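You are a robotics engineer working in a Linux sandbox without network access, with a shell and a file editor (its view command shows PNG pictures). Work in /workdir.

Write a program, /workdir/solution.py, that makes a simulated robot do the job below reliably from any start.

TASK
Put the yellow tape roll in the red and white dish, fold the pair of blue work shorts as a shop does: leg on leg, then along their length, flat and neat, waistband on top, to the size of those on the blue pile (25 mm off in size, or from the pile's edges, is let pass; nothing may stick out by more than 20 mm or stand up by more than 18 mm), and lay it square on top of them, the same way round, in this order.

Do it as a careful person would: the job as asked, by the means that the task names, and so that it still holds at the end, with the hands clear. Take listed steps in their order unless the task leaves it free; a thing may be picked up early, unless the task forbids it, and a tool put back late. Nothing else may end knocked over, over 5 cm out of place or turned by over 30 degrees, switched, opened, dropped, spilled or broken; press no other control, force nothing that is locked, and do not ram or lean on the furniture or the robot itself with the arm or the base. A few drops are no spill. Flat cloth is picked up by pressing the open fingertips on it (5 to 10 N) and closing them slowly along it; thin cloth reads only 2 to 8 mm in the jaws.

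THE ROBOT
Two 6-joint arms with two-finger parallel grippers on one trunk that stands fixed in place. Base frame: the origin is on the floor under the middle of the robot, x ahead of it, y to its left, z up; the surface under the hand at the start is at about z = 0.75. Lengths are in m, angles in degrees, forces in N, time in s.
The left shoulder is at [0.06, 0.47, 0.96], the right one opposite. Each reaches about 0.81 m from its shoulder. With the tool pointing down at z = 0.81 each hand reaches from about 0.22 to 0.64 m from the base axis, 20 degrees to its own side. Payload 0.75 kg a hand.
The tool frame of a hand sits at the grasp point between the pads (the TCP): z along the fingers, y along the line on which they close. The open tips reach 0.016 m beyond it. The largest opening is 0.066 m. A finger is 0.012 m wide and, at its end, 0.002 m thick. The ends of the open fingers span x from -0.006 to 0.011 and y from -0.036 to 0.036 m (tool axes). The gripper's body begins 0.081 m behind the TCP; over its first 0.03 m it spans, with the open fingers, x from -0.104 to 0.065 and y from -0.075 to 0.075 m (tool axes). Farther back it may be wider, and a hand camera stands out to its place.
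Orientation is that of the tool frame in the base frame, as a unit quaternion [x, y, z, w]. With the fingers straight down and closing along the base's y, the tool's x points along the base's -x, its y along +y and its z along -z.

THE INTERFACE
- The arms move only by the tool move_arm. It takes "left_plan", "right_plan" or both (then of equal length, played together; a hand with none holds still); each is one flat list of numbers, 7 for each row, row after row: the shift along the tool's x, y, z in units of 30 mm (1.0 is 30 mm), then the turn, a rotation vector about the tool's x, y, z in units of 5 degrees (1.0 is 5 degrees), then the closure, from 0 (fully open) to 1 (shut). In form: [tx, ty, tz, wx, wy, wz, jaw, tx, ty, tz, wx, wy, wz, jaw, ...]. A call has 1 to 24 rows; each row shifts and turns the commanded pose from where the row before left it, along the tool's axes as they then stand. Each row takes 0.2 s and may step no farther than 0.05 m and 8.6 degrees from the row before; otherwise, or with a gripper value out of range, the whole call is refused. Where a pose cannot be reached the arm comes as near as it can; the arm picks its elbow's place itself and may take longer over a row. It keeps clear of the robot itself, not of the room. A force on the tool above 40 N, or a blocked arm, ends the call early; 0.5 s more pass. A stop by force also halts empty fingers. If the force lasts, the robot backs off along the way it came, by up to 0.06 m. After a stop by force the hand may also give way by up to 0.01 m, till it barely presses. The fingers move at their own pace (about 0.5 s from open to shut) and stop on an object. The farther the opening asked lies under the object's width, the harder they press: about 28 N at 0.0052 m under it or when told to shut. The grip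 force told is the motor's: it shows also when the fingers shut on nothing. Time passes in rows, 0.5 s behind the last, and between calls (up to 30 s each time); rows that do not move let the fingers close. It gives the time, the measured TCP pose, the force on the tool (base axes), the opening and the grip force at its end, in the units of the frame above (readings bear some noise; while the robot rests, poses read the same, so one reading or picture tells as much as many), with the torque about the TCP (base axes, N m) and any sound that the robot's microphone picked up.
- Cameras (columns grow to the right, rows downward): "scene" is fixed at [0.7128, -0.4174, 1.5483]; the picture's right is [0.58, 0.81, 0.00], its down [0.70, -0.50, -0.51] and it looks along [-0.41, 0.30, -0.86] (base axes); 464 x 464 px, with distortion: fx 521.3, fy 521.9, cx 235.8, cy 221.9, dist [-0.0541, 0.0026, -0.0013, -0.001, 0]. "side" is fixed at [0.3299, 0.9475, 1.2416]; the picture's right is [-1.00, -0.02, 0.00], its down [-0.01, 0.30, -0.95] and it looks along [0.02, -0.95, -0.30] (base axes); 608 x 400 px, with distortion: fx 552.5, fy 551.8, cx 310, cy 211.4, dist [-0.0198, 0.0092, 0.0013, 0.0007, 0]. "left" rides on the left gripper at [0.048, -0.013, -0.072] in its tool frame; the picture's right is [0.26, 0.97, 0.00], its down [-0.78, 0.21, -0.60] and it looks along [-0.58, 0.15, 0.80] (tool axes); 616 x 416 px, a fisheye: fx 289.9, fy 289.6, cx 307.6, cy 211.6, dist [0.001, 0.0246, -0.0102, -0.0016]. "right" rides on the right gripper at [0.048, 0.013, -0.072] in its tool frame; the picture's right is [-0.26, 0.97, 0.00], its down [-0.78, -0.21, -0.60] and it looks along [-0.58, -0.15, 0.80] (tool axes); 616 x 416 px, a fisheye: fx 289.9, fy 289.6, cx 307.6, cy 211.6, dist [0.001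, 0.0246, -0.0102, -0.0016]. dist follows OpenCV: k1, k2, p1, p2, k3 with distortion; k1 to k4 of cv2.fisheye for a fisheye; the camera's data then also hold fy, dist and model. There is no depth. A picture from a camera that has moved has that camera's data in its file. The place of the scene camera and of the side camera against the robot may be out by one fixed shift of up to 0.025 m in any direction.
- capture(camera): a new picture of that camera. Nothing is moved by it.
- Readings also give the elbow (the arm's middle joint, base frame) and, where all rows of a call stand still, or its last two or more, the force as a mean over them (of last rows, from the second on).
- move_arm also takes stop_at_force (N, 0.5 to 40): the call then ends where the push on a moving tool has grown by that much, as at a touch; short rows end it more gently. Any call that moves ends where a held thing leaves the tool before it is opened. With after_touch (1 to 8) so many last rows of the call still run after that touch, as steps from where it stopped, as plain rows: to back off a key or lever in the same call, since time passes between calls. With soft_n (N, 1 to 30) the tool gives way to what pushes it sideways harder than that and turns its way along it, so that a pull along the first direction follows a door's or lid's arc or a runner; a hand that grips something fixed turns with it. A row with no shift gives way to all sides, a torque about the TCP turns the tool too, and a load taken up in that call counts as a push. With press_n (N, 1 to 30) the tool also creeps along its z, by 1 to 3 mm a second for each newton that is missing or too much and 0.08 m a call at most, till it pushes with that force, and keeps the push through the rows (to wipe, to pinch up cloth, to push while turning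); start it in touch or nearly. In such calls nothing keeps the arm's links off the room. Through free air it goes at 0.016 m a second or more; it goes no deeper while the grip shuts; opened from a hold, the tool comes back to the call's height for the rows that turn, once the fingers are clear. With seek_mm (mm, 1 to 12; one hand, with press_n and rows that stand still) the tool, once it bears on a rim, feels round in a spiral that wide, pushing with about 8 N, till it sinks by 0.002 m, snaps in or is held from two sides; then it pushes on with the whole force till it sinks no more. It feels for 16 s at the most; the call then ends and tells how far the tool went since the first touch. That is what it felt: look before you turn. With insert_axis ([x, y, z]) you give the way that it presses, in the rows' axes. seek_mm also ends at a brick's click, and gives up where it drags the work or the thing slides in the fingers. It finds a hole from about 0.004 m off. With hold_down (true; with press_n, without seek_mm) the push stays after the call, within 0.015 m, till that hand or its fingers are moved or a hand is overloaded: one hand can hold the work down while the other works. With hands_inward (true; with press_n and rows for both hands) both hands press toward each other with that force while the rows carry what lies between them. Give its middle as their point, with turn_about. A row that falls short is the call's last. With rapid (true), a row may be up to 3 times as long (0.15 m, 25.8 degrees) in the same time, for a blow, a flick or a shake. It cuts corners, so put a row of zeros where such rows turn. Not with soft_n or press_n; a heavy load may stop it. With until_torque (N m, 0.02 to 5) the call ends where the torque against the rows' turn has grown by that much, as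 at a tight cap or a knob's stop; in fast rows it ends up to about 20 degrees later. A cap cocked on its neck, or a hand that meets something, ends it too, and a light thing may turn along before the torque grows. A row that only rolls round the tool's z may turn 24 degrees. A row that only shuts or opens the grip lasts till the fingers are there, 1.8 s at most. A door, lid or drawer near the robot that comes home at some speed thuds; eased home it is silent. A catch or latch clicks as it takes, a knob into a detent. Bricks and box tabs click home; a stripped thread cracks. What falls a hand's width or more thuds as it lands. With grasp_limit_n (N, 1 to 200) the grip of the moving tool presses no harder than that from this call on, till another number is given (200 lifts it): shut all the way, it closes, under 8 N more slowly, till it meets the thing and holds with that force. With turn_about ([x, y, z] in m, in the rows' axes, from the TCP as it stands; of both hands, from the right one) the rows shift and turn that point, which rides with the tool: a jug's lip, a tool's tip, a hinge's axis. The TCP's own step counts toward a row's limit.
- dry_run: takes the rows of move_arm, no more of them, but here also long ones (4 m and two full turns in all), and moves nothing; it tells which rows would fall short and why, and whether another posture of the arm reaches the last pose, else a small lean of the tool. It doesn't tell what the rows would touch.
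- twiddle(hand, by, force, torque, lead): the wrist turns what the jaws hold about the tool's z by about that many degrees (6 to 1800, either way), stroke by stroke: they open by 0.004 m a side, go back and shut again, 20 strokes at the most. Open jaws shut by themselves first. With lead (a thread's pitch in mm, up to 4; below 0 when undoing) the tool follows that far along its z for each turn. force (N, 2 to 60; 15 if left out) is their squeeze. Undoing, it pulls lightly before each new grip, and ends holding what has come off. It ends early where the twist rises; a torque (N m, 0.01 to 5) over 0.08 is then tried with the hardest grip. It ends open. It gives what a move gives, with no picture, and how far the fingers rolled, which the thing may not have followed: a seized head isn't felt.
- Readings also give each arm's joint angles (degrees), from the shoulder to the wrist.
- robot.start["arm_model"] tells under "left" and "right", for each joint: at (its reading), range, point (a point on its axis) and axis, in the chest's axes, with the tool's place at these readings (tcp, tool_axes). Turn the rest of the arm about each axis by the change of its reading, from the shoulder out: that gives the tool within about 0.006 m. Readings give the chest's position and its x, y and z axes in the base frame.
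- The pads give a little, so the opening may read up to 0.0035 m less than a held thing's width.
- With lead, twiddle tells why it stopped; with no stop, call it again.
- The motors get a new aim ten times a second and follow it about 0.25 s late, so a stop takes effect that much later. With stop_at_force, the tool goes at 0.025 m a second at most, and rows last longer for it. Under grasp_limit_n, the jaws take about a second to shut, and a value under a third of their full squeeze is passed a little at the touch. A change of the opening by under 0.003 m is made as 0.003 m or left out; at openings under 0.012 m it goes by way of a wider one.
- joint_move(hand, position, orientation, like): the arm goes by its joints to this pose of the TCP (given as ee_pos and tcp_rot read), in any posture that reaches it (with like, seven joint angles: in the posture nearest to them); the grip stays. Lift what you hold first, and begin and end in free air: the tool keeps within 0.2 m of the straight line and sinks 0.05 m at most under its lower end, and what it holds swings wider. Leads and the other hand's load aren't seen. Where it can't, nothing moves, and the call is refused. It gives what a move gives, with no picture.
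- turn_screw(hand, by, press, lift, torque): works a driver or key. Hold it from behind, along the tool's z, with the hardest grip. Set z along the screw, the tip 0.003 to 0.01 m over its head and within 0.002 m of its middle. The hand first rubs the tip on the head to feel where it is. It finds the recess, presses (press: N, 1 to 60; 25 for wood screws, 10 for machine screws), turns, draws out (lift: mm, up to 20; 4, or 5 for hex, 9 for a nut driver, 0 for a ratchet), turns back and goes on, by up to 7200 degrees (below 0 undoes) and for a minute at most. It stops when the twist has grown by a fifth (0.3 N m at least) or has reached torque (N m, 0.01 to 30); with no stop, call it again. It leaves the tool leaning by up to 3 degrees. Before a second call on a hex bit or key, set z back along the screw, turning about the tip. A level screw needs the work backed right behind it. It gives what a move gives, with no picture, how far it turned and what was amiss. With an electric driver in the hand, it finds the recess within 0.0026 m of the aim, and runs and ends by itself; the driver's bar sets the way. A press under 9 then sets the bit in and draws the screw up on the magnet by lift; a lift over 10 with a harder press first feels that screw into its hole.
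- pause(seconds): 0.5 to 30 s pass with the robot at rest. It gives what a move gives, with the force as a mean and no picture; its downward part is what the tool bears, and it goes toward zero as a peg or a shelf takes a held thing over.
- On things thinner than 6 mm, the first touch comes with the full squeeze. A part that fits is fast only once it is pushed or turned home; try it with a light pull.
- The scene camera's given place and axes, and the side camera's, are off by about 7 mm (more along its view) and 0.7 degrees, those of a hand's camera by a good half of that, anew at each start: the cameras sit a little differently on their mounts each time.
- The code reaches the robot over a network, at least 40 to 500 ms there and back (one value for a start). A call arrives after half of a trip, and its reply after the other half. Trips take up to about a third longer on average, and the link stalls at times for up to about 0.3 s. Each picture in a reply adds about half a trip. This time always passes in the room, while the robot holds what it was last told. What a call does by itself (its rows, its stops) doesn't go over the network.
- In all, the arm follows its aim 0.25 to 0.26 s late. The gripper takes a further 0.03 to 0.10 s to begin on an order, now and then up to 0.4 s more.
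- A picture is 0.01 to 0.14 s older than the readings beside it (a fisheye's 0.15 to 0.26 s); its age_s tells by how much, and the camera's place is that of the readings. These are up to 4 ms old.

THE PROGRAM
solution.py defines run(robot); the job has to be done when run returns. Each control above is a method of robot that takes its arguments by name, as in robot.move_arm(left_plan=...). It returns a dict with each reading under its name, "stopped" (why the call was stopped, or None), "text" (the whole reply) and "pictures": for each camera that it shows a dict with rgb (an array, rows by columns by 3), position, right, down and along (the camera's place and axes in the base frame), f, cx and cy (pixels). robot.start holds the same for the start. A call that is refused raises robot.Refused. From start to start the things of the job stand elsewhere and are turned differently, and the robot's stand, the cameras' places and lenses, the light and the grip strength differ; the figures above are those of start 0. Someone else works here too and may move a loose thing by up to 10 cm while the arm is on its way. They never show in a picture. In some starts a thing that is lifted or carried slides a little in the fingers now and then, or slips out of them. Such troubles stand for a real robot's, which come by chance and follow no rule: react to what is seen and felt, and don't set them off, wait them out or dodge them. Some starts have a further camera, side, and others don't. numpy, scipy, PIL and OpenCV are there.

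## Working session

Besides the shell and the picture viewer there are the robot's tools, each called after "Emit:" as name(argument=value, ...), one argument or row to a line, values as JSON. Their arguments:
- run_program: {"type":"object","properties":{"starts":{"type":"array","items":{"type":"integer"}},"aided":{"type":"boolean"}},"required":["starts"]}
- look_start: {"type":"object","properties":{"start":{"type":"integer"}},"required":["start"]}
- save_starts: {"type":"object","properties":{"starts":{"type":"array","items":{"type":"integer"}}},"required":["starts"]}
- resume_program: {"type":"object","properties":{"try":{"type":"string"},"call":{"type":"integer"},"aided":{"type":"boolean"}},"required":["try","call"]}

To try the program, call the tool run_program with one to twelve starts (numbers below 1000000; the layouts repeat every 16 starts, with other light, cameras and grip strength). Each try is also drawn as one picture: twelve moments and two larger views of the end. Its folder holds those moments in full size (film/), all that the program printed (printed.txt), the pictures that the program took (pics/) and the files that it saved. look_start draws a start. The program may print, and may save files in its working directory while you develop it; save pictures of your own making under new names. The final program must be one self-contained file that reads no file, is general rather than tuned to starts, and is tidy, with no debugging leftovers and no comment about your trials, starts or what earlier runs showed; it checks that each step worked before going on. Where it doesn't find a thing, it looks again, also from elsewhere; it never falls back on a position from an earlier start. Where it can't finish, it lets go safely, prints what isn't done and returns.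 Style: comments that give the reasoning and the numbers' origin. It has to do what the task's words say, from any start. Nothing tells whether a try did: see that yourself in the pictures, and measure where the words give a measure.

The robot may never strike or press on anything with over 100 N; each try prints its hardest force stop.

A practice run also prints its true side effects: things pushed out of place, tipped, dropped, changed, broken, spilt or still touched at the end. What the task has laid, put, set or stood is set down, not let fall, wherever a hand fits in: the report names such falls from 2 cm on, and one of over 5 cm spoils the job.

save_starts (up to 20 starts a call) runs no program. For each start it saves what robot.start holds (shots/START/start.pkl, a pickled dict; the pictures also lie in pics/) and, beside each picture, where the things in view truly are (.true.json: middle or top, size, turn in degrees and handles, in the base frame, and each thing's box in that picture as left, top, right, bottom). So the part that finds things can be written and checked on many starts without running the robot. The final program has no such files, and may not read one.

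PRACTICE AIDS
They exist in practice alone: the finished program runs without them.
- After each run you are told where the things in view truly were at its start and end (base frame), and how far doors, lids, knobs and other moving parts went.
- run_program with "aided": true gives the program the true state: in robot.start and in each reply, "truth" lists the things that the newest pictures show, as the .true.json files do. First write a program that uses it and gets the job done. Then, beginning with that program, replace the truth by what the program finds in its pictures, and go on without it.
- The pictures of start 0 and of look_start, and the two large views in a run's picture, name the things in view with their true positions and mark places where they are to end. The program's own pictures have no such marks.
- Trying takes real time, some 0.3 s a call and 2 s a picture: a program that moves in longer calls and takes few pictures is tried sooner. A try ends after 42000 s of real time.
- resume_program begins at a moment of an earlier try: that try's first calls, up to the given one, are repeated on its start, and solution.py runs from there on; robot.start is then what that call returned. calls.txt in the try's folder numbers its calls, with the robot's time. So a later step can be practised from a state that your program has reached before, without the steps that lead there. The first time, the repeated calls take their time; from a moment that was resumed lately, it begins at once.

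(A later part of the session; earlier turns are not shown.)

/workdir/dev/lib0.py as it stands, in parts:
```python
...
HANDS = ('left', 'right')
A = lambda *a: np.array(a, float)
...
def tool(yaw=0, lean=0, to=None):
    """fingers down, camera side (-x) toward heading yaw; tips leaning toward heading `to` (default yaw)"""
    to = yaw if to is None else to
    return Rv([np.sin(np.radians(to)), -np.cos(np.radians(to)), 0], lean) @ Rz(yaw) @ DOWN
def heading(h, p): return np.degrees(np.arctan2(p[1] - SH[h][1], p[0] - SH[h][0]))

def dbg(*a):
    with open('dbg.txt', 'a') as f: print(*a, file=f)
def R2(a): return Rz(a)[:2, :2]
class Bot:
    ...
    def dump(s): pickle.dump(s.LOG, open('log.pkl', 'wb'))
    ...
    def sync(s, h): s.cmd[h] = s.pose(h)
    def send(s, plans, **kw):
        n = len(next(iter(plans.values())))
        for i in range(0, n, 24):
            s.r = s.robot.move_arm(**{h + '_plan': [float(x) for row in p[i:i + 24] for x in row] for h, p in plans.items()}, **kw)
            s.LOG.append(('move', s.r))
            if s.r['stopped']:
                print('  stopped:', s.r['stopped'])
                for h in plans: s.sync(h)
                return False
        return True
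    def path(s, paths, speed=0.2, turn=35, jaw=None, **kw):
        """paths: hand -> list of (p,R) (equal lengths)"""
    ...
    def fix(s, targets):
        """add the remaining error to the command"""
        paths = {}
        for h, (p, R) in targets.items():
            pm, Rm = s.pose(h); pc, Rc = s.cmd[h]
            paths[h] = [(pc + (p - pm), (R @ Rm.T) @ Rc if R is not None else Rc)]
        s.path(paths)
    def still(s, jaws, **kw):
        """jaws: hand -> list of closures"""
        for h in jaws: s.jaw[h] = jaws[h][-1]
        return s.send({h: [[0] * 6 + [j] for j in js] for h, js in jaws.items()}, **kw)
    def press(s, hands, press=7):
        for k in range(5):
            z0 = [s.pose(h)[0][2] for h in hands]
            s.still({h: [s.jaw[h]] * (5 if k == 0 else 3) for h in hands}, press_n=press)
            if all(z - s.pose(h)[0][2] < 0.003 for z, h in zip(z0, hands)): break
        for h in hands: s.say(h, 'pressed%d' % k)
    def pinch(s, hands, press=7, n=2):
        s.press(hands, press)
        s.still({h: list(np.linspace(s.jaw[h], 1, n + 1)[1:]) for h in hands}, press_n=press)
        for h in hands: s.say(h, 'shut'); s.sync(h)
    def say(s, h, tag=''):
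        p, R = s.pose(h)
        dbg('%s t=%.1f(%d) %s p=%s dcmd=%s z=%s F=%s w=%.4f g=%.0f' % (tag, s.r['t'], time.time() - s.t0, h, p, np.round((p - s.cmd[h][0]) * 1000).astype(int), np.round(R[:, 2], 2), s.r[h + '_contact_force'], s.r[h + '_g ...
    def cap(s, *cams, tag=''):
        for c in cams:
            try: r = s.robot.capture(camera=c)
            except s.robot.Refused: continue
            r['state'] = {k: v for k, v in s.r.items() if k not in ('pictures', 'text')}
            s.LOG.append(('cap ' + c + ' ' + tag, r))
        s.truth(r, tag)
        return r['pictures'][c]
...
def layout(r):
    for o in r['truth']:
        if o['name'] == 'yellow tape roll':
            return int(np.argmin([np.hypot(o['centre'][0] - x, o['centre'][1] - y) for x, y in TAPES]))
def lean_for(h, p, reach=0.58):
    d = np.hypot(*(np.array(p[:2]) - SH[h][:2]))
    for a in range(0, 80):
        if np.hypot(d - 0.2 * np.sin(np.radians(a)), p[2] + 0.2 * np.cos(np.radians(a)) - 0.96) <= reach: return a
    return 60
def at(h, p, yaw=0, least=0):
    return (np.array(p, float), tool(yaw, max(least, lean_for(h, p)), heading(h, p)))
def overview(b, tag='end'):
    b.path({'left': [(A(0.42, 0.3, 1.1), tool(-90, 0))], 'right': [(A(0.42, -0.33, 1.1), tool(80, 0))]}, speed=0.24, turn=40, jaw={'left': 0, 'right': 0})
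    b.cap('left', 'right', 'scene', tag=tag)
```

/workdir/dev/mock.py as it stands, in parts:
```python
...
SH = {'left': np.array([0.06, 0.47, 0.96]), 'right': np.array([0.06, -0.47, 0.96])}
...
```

View /workdir/tmp/a.png

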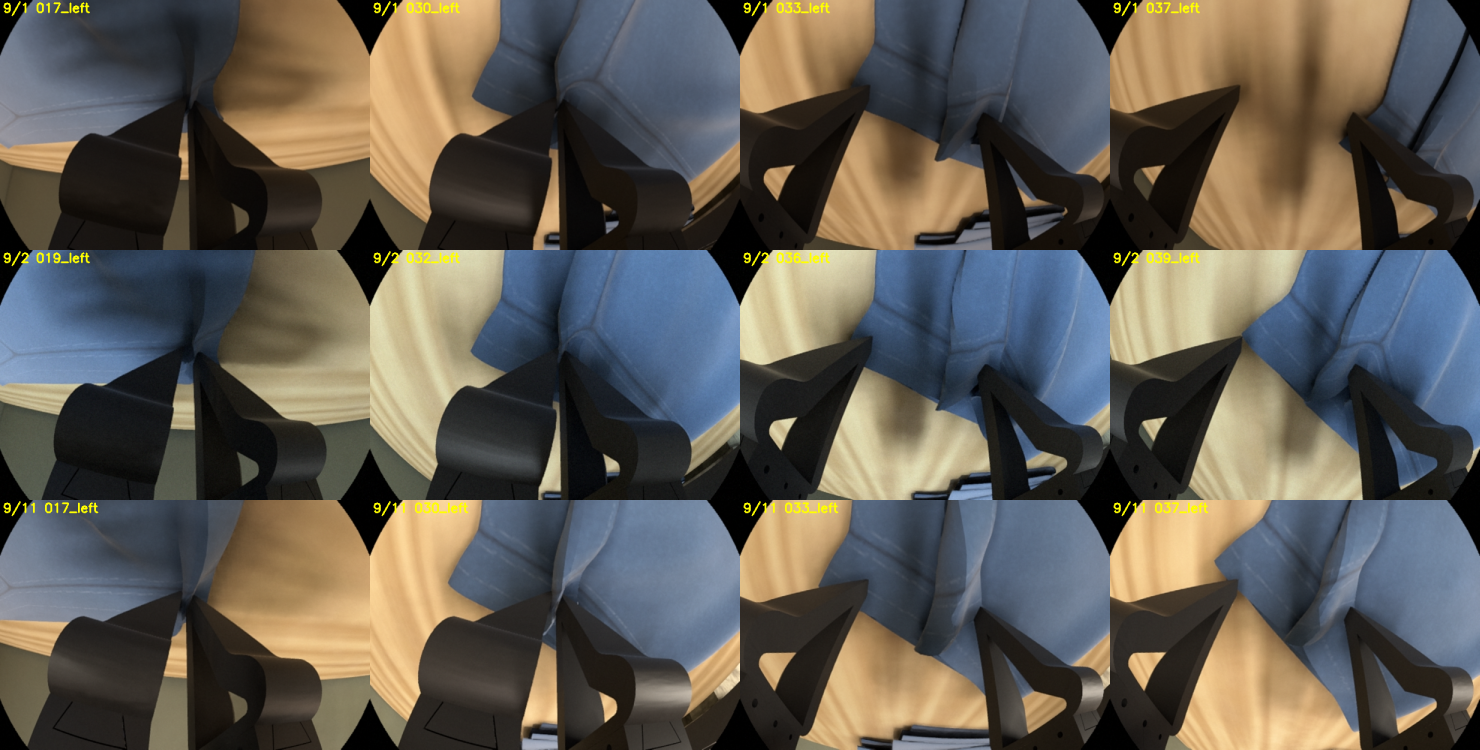

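View /workdir/tmp/b.png

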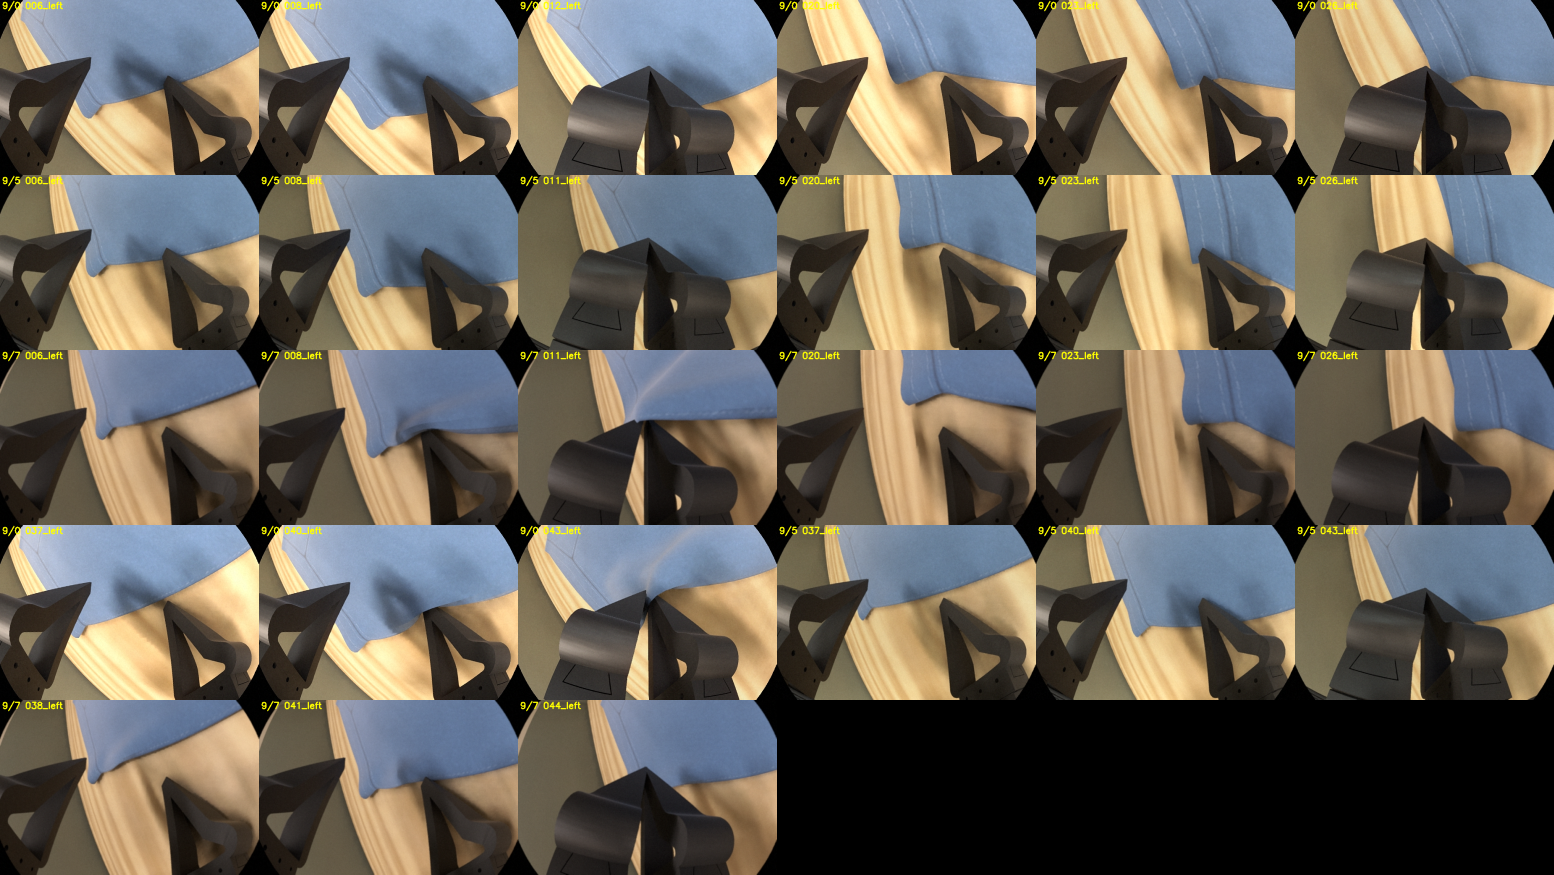

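```bash
cd /workdir
python - <<'EOF'
s=open('dev/lib0.py').read()
s=s.replace("            s.LOG.append(('move', s.r))","            s.LOG.append(('move', s.r, dict(s.cmd), kw))")
s=s.replace("print('  stopped:', s.r['stopped'])","dbg('  stopped:', s.r['stopped'])")
open('dev/lib0.py','w').write(s)
EOF
cat > dev/f4.py <<'EOF'
PILES = [(0.358,0.531,-88),(0.389,0.516,-90),(0.372,0.513,-86),(0.395,0.512,-87),(0.386,0.521,-89),(0.364,0.53,-84),(0.373,0.54,-89),(0.353,0.547,-89),(0.421,0.521,-91),(0.362,0.539,-89),(0.463,0.52,-90),(0.454,0.536,-94)]
class Stop(Exception): pass
def U(a): return A(np.cos(np.radians(a)), np.sin(np.radians(a)))
def P3(xy, z): return A(xy[0], xy[1], z)
def ang(d): return np.degrees(np.arctan2(d[1], d[0]))
UP = A(0, 0, 1)
def lower_frame(b):
    c = np.array(b.T['own_corners']); H, W = c[1, :2], c[2, :2]
    phi = ang(W - H) - ang((0.48, 0.119))
    O = (H + W) / 2 - R2(phi) @ A(0.24, -0.2575)
    return O, phi
def vedge(u): return np.interp(u, [0, .16, .22, .28, .34, .40, .44, .48], [.317, .30, .283, .268, .247, .217, .196, .196])
def width(b, h): return b.r[h + '_gripper_width']
def scoop(b, e, inward, a, theta, out=0.018, depth=0.028, sink=0.016, tag='scoop'):
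    R = tool(a + 90, theta, a); s = 1 if (R @ A(0, 1, 0))[2] < 0 else -1
    tip = R @ A(0, s * 0.034, 0.016)
    p = P3(np.array(e) - out * U(inward), 0.75) - tip
    b.path({'left': [(p + 0.07 * UP, R), (p + 0.02 * UP, R)]}, jaw={'left': 0}, speed=0.24, turn=42)
    pm, Rm = b.pose('left'); pc = b.cmd['left'][0]
    q = P3(p[:2] + (pc - pm)[:2] * 0.7, p[2] - sink)
    b.path({'left': [(q, R)]}, speed=0.1)
    b.say('left', tag + ' touch'); b.cap('left', tag=tag + ' touch')
    b.path({'left': [(q + P3((out + depth) * U(inward), 0), R)]}, speed=0.05)
    b.say('left', tag + ' in'); b.cap('left', tag=tag + ' in')
    b.path({'left': [(b.cmd['left'][0] + (sink - 0.004) * UP, R)]}, jaw={'left': 1}); b.still({'left': [1.0]})
    b.say('left', tag + ' shut')
    return width(b, 'left') > 0.0008
def back_lean(h, p, to, yaw, most):
    for a in range(int(most), -1, -1):
        R = tool(yaw, a, to)
        if np.linalg.norm(np.array(p) - 0.2 * R[:, 2] - SH[h]) < 0.585: return (np.array(p), R)
    return at(h, p, yaw)
def glide(b, ways, n):
    """ways: hand -> (start, end, yaw); height held by feedback in n steps"""
    off = {h: b.cmd[h][0] - b.pose(h)[0] for h in ways}
    for i in range(1, n + 1):
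        T = {h: p + (q - p) * i / n for h, (p, q, y) in ways.items()}
        b.path({h: [at(h, T[h] + off[h], ways[h][2])] for h in ways}, speed=0.12)
        for h in ways:
            e = T[h] - b.pose(h)[0]; off[h][2] += 0.8 * e[2]; dbg('   glide', h, np.round(e * 1000))
def fold1(b, theta=42, a=-57, sink=0.016, W1=(0.40, 0.32), opening=0.046, speed=0.16, yend=0.06, rise=0.011, slack=0.0):
    jaw = 1 - opening / 0.066; hyaw = 50; edge = 0.005
    b.path({'left': [at('left', [0.272, 0.265, 0.82], -90), at('left', [0.272, 0.265, 0.766], -90)], 'right': [at('right', [0.3, -0.3, 0.95], 30)] * 2}, jaw={'left': 0.2, 'right': jaw}, speed=0.24, turn=42)
    b.path({'left': [at('left', [0.272, 0.265, 0.766], -90)] * 3 + [at('left', [0.275, 0.16, 0.766], -80), at('left', [0.29, yend, 0.766], -68)]}, press_n=4, speed=0.12)
    b.sync('left')
    b.path({'left': [at('left', [0.30, yend + 0.01, 0.86], -68), at('left', [0.55, 0.22, 0.88], 0)]}, jaw={'left': 0.2}, speed=0.24, turn=42)
    b.cap('right', tag='slid')
    for attempt in range(2):
        c = np.array(b.T['own_corners'])
        if scoop(b, c[3, :2] + [-0.026, 0], -90, a, theta, sink=sink + 0.006 * attempt): break
        b.path({'left': [(b.cmd['left'][0] + [-0.01, 0.04, 0.05], None)]}, jaw={'left': 0}); b.cap('left', tag='missed')
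    else: raise Stop('waist')
    b.cap('left', tag='scooped')
    c = np.array(b.T['own_corners'])
    gh = c[0, :2] + R2(25) @ ((opening / 2 + edge) * U(-65) + A(0.012, 0))
    Rh = tool(hyaw, 1.15 * lean_for('right', [*gh, 0.765], 0.59))
    b.path({'right': [(A(*gh, 0.85), Rh), (A(*gh, 0.772), Rh)]}, speed=0.24, turn=42)
    b.pinch(['right'])
    b.cap('right', tag='pinched')
    if width(b, 'right') < 0.0008: raise Stop('hem')
    m = opening + edge
    loc = {'right': A(0.012 + m * 0.42 + slack, 0.317 - m * 0.91), 'left': A(0.454, 0.196 - 0.024)}
    def flap(h, O, phi, al, k=1.0, z0=0.77):
        u, v = loc[h]
        return A(*(O + R2(phi) @ A(u, k * v * np.cos(np.radians(al)))), z0 + k * v * np.sin(np.radians(al)))
    W0 = A(0.703, 0.02); W1 = np.array(W1); d = W1 - W0; hd = ang(d)
    pl, Rl = b.cmd['left']
    paths = {'left': [(pl + [-0.005, 0, 0.03], Rl)], 'right': [at('right', [*gh, 0.86], hyaw)]}
    for f in (0.1, 0.25, 0.5, 0.75, 1.0):
        phi = hd - 29 - 2 * np.degrees(np.arctan(np.tan(np.radians(hd - 29) / 2) * np.exp(-f * np.linalg.norm(d) / 0.42)))
        W = W0 + f * d; O = W - 0.48 * U(phi); al = a + (-75 - a) * f + phi
        paths['left'].append((flap('left', O, phi, 32), tool(al + 90, theta + (20 - theta) * f, al)))
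        paths['right'].append(at('right', flap('right', O, phi, 60 + 25 * f, 0.95), hyaw + 15 * f))
    b.path(paths, speed=speed)
    b.cap('scene', tag='pivoted')
    dbg('planned', O, phi); O, phi = lower_frame(b); dbg('frame', O, phi)
    if min(width(b, h) for h in HANDS) < 0.0008: raise Stop('lost in pivot')
    paths = {h: [] for h in HANDS}
    for al, k in ((95, 0.9), (130, 0.88), (160, 0.93)):
        f = al / 180
        paths['left'].append(back_lean('left', flap('left', O, phi, al, k), phi + 90, phi, min(25, al - 90)))
        paths['right'].append(at('right', flap('right', O, phi, al, k), phi - (hyaw - 25) * (2 * f - 1)))
    T = {'left': back_lean('left', flap('left', O, phi, 180, 1, 0.79), phi + 90, phi, 25), 'right': at('right', flap('right', O, phi, 180, 1, 0.79), phi - (hyaw - 25))}
    for h in HANDS: paths[h].append(T[h])
    b.path(paths, speed=speed); b.fix(T)
    for h in HANDS: b.say(h, 'down')
    b.cap('left', 'right', tag='down')
    b.still({'left': [0.6], 'right': [0.3]})
    out = P3(U(phi - 90), 0)
    b.path({'left': [at('left', b.cmd['left'][0] + 0.045 * out + 0.004 * UP, phi), at('left', b.cmd['left'][0] + 0.05 * out + 0.07 * UP, phi)],
            'right': [(b.cmd['right'][0] + 0.03 * UP, None), (b.cmd['right'][0] + 0.07 * UP, None)]}, speed=0.15)
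    b.cap('left', 'right', 'scene', tag='released')
    O, phi = lower_frame(b)
    pt = lambda u, v, z: P3(O + R2(phi) @ A(u, -v), z)
    for i, us in enumerate(({'left': 0.31, 'right': 0.05}, {'right': 0.17})):
        hs = list(us)
        T = {h: at(h, pt(us[h], vedge(us[h]) - 0.13, 0.778), phi - 90) for h in hs}
        b.path({h: [(T[h][0] + 0.05 * UP, T[h][1]), T[h]] for h in hs}, speed=0.24, turn=42, jaw={h: 0.4 for h in hs})
        b.press(hs, 2)
        z = {h: b.pose(h)[0][2] + rise for h in hs}
        for h in hs: b.sync(h)
        b.path({h: [(b.cmd[h][0] + (rise + 0.012) * UP, None)] for h in hs})
        glide(b, {h: (P3(T[h][0], z[h]), pt(us[h], vedge(us[h]) + 0.005, z[h]), phi - 90) for h in hs}, 4)
        b.path({h: [(b.cmd[h][0] + [-0.02, 0, 0.06], None)] if (h, i) != ('left', 0) else [at(h, [0.4, 0.27, 0.95], -80)] for h in hs}, speed=0.24)
    b.cap('left', 'scene', tag='fold1')
def fold2(b, S0=(0.30, 0.15), psi=0, opening=0.06, press=7, uf=0.202, vl=0.04, vr=0.25, top=1.04, speed=0.16, lean=12):
    O, phi = lower_frame(b); dbg('frame', O, phi)
    pt = lambda u, v, z: P3(O + R2(phi) @ A(u, -v), z)
    v = {'left': vl, 'right': vr}; jaw = 1 - opening / 0.066
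    T = {h: at(h, pt(uf, v[h], 0.782), phi - 90) for h in HANDS}
    b.path({h: [(T[h][0] + 0.07 * UP, T[h][1]), T[h]] for h in HANDS}, speed=0.24, turn=42, jaw={h: jaw for h in HANDS}); b.fix(T)
    b.pinch(HANDS, press)
    b.cap('left', 'right', tag='pinched2')
    if min(width(b, h) for h in HANDS) < 0.0008: raise Stop('cross pinch')
    def both(S, ps, z, ln=0):
        out = {}
        for h in HANDS:
            p = P3(np.array(S) + R2(ps) @ A(0, -v[h]), z)
            out[h] = (p, tool(ps - 90, max(ln, lean_for(h, p)), heading(h, p)))
        return out
    S0 = np.array(S0); Sa = O + R2(phi) @ A(uf, 0); Sb = S0 + 0.27 * U(psi)
    ways = [both(Sa + 0.04 * U(phi), phi, 0.92), both(Sa + 0.09 * U(phi), phi - 5, top), both((Sa + Sb) / 2 + [0.04, 0], (phi + psi) / 2, top), both(Sb, psi, top)]
    b.path({h: [w[h] for w in ways] for h in HANDS}, speed=speed)
    for h in HANDS: b.say(h, 'hung')
    b.cap('scene', 'side', tag='hung')
    ways = [both(Sb - s * U(psi), psi, z, lean) for s, z in ((0.05, 0.99), (0.12, 0.94), (0.245, 0.815), (0.27, 0.795))]
    b.path({h: [w[h] for w in ways] for h in HANDS}, speed=speed)
    for h in HANDS: b.say(h, 'down2')
    b.cap('scene', tag='down2')
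    b.still({h: [0.5] for h in HANDS})
    w = ways[-1]
    b.path({h: [(w[h][0] + P3(-0.01 * U(psi), 0.04), w[h][1]), (w[h][0] + P3(0.01 * U(psi), 0.16), w[h][1])] for h in HANDS}, speed=0.24)
    b.path({'left': [(A(0.42, 0.3, 1.0), tool(-80, 10))], 'right': [(A(0.38, -0.27, 1.0), tool(70, 10))]}, speed=0.24, turn=42, jaw={'left': 0, 'right': 0})
    b.cap('left', 'right', 'scene', tag='fold2')
def package(b):
    c = np.array(b.T['own_corners']); N = np.array(b.T['neck'])[:2]
    psi = ang(N - c[2, :2]) - 90
    return N - 0.278 * U(psi), psi
def carry(b, k, d=0.117, lift=0.10, theta=50, depth=0.055, flat=65, speed=0.12, run=1.0):
    S, psi = package(b); dbg('package', S, psi)
    cx, cy, yaw = PILES[k]; pt_ = yaw + 90; St = A(cx, cy) + R2(pt_) @ A(-0.139, 0.1585)
    if not scoop(b, S + d * U(psi), psi - 90, psi - 90, theta, out=0.025, depth=depth, tag='pack'): raise Stop('package')
    b.cap('left', 'right', tag='held')
    g = A(d, -(depth - 0.02))
    def pose(S, ps, z, th): return (P3(S + R2(ps) @ g, z), tool(ps, th, ps - 90))
    h = lift
    back = U(pt_ - 90)
    Sm = St + 0.40 * back
    ways = [pose(S + 0.04 * U(psi + 90), psi, 0.81, theta), pose(Sm, pt_, 0.79 + h, theta)]
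    b.path({'left': ways, 'right': [(A(0.38, -0.2, 1.03), tool(80, 25))] * 2}, speed=speed)
    b.cap('right', 'scene', tag='before pile')
    b.path({'left': [pose(St + 0.26 * back, pt_, 0.79 + h, theta)], 'right': [(A(0.38, -0.05, 1.05), tool(85, 40))]}, speed=speed)
    b.cap('right', tag='at step')
    b.path({'left': [pose(St + (run * h + 0.02) * back, pt_, 0.79 + h, theta)], 'right': [(A(0.38, 0.06, 1.05), tool(85, 45))]}, speed=speed)
    b.cap('right', 'left', tag='over pile')
    T = pose(St, pt_, 0.805, flat)
    b.path({'left': [pose(St + 0.02 * back, pt_, 0.812, flat), T]}, speed=speed); b.fix({'left': T})
    b.say('left', 'placed'); b.cap('right', 'left', tag='placed')
    b.still({'left': [0.5]})
    p = b.cmd['left'][0]
    b.path({'left': [(p - P3(0.075 * back, -0.004), None)]}, speed=0.08)
    b.path({'left': [(p - P3(0.08 * back, -0.1), None), (A(cx - 0.03, cy, 1.08), tool(0, 10))]}, speed=0.24, turn=42, jaw={'left': 0})
    b.cap('right', 'left', tag='end')
EOF
cat > dev/e7.py <<'EOF'
def run(robot):
    b = Bot(robot); k = layout(robot.start)
    try:
        fold1(b, theta=(42, 50, 36)[k % 3], a=(-57, -62, -52)[k % 3], sink=(0.014, 0.02)[k % 2], rise=(0.008, 0.011, 0.014, 0.011)[k % 4], slack=(0, 0, 0.015)[k // 4])
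        fold2(b, opening=(0.066, 0.052)[k % 2], press=(7, 7, 10)[k % 3], vl=(0.04, 0.055)[k // 6])
        carry(b, k, lift=(0.05, 0.09, 0.13, 0.18)[k % 4], run=(1.0, 0.5, 0.7)[k // 4], theta=(50, 42, 55)[k // 4])
    except Stop as e:
        print('stop', e); overview(b)
    finally:
        b.dump()
EOF
cat dev/lib0.py dev/f4.py dev/e7.py > solution.py
cat > tmp/hook1.py <<'EOF'
import traceback
o=[o for o in s.T if o['name']=='pair of blue work shorts'][0]
tag=[f.frame.f_locals.get('tag') for f in __import__('inspect').stack() if f.function=='cap'][0]
if tag=='slid': o['own_corners'][0]=[0.215,0.111,0.76]
if tag=='pivoted': o['own_corners'][1]=[0.39,-0.275,0.75]; o['own_corners'][2]=[0.58,0.18,0.75]
if tag=='fold2': o['neck']=[0.578,0.15,0.77]; o['own_corners'][2]=[0.578,-0.046,0.77]
EOF
HOOK=/workdir/tmp/hook1.py python dev/mock.py 0 1 2 3 4 5 6 7 8 9 10 11
```

```text
0 103s; 1 103s; 2 104s; 3 104s; 4 103s; 5 104s; 6 104s; 7 105s; 8 103s; 9 104s; 10 104s; 11 104s; 
fold2:226 hands starts [0, 1, 2, 3, 4, 5, 6, 7, 8, 9, 10, 11] e.g. 0.046
fold2:227 hands starts [0, 1, 2, 3, 4, 5, 6, 7, 8, 9, 10, 11] e.g. 0.046
fold2:238 hands starts [0, 1, 2, 3, 4, 5, 6, 7, 8, 9, 10, 11] e.g. 0.045
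scoop:136 left table starts [0, 1, 2, 3, 7, 8, 9, 10, 11] e.g. [0.417 0.165 0.77 ]
scoop:138 left table starts [0, 1, 2, 3, 7, 8, 9, 10, 11] e.g. [0.417 0.085 0.77 ]
carry:276 left reach starts [11] e.g. 0.602
carry:276 left pitch starts [11] e.g. 127
carry:277 left reach starts [11] e.g. 0.603
carry:277 left pitch starts [11] e.g. 134
```

```bash
cd /workdir; python - <<'EOF'
s=open('dev/f4.py').read()
s=s.replace("T = {h: at(h, pt(uf, v[h], 0.782), phi - 90) for h in HANDS}","T = {h: (pt(uf, v[h], 0.782), tool(phi - 90, 9, phi + (-90 if h == 'left' else 90))) for h in HANDS}")
s=s.replace("out[h] = (p, tool(ps - 90, max(ln, lean_for(h, p)), heading(h, p)))","""R = tool(ps - 90, 9, ps + (-90 if h == 'left' else 90))
            for a in range(ln, 70):
                Ra = tool(heading(h, p), a) @ tool(heading(h, p)).T @ R
                if np.linalg.norm(p - 0.2 * Ra[:, 2] - SH[h]) < 0.582: break
            out[h] = (p, Ra)""")
s=s.replace("(A(cx - 0.03, cy, 1.08), tool(0, 10))","(A(cx, cy, 1.05), tool(0, 15))").replace("lean=12):","lean=6):")
open('dev/f4.py','w').write(s)
EOF
cat dev/lib0.py dev/f4.py dev/e7.py > solution.py; HOOK=/workdir/tmp/hook1.py python dev/mock.py 0 1 2 3 4 5 6 7 8 9 10 11
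```

```text
0 103s; 1 103s; 2 104s; 3 104s; 4 103s; 5 104s; 6 104s; 7 105s; 8 103s; 9 104s; 10 104s; 11 104s; 
scoop:136 left table starts [0, 1, 2, 3, 7, 8, 9, 10, 11] e.g. [0.417 0.165 0.77 ]
scoop:138 left table starts [0, 1, 2, 3, 7, 8, 9, 10, 11] e.g. [0.417 0.085 0.77 ]
carry:280 left reach starts [11] e.g. 0.602
carry:280 left pitch starts [11] e.g. 127
carry:281 left reach starts [11] e.g. 0.603
carry:281 left pitch starts [11] e.g. 134
```

```bash
cd /workdir; ls; wc -l solution.py dev/*.py
```

```text
dev
pics
runs
shots
solution.py
start0
tmp
  292 solution.py
   35 dev/cam.py
   26 dev/e1.py
   13 dev/e2.py
   62 dev/e3.py
    7 dev/e4.py
   10 dev/e5.py
   20 dev/e6.py
   10 dev/e7.py
   56 dev/f1.py
   86 dev/f2.py
  114 dev/f3.py
  167 dev/f4.py
  115 dev/lib0.py
   67 dev/mock.py
 1080 total
```

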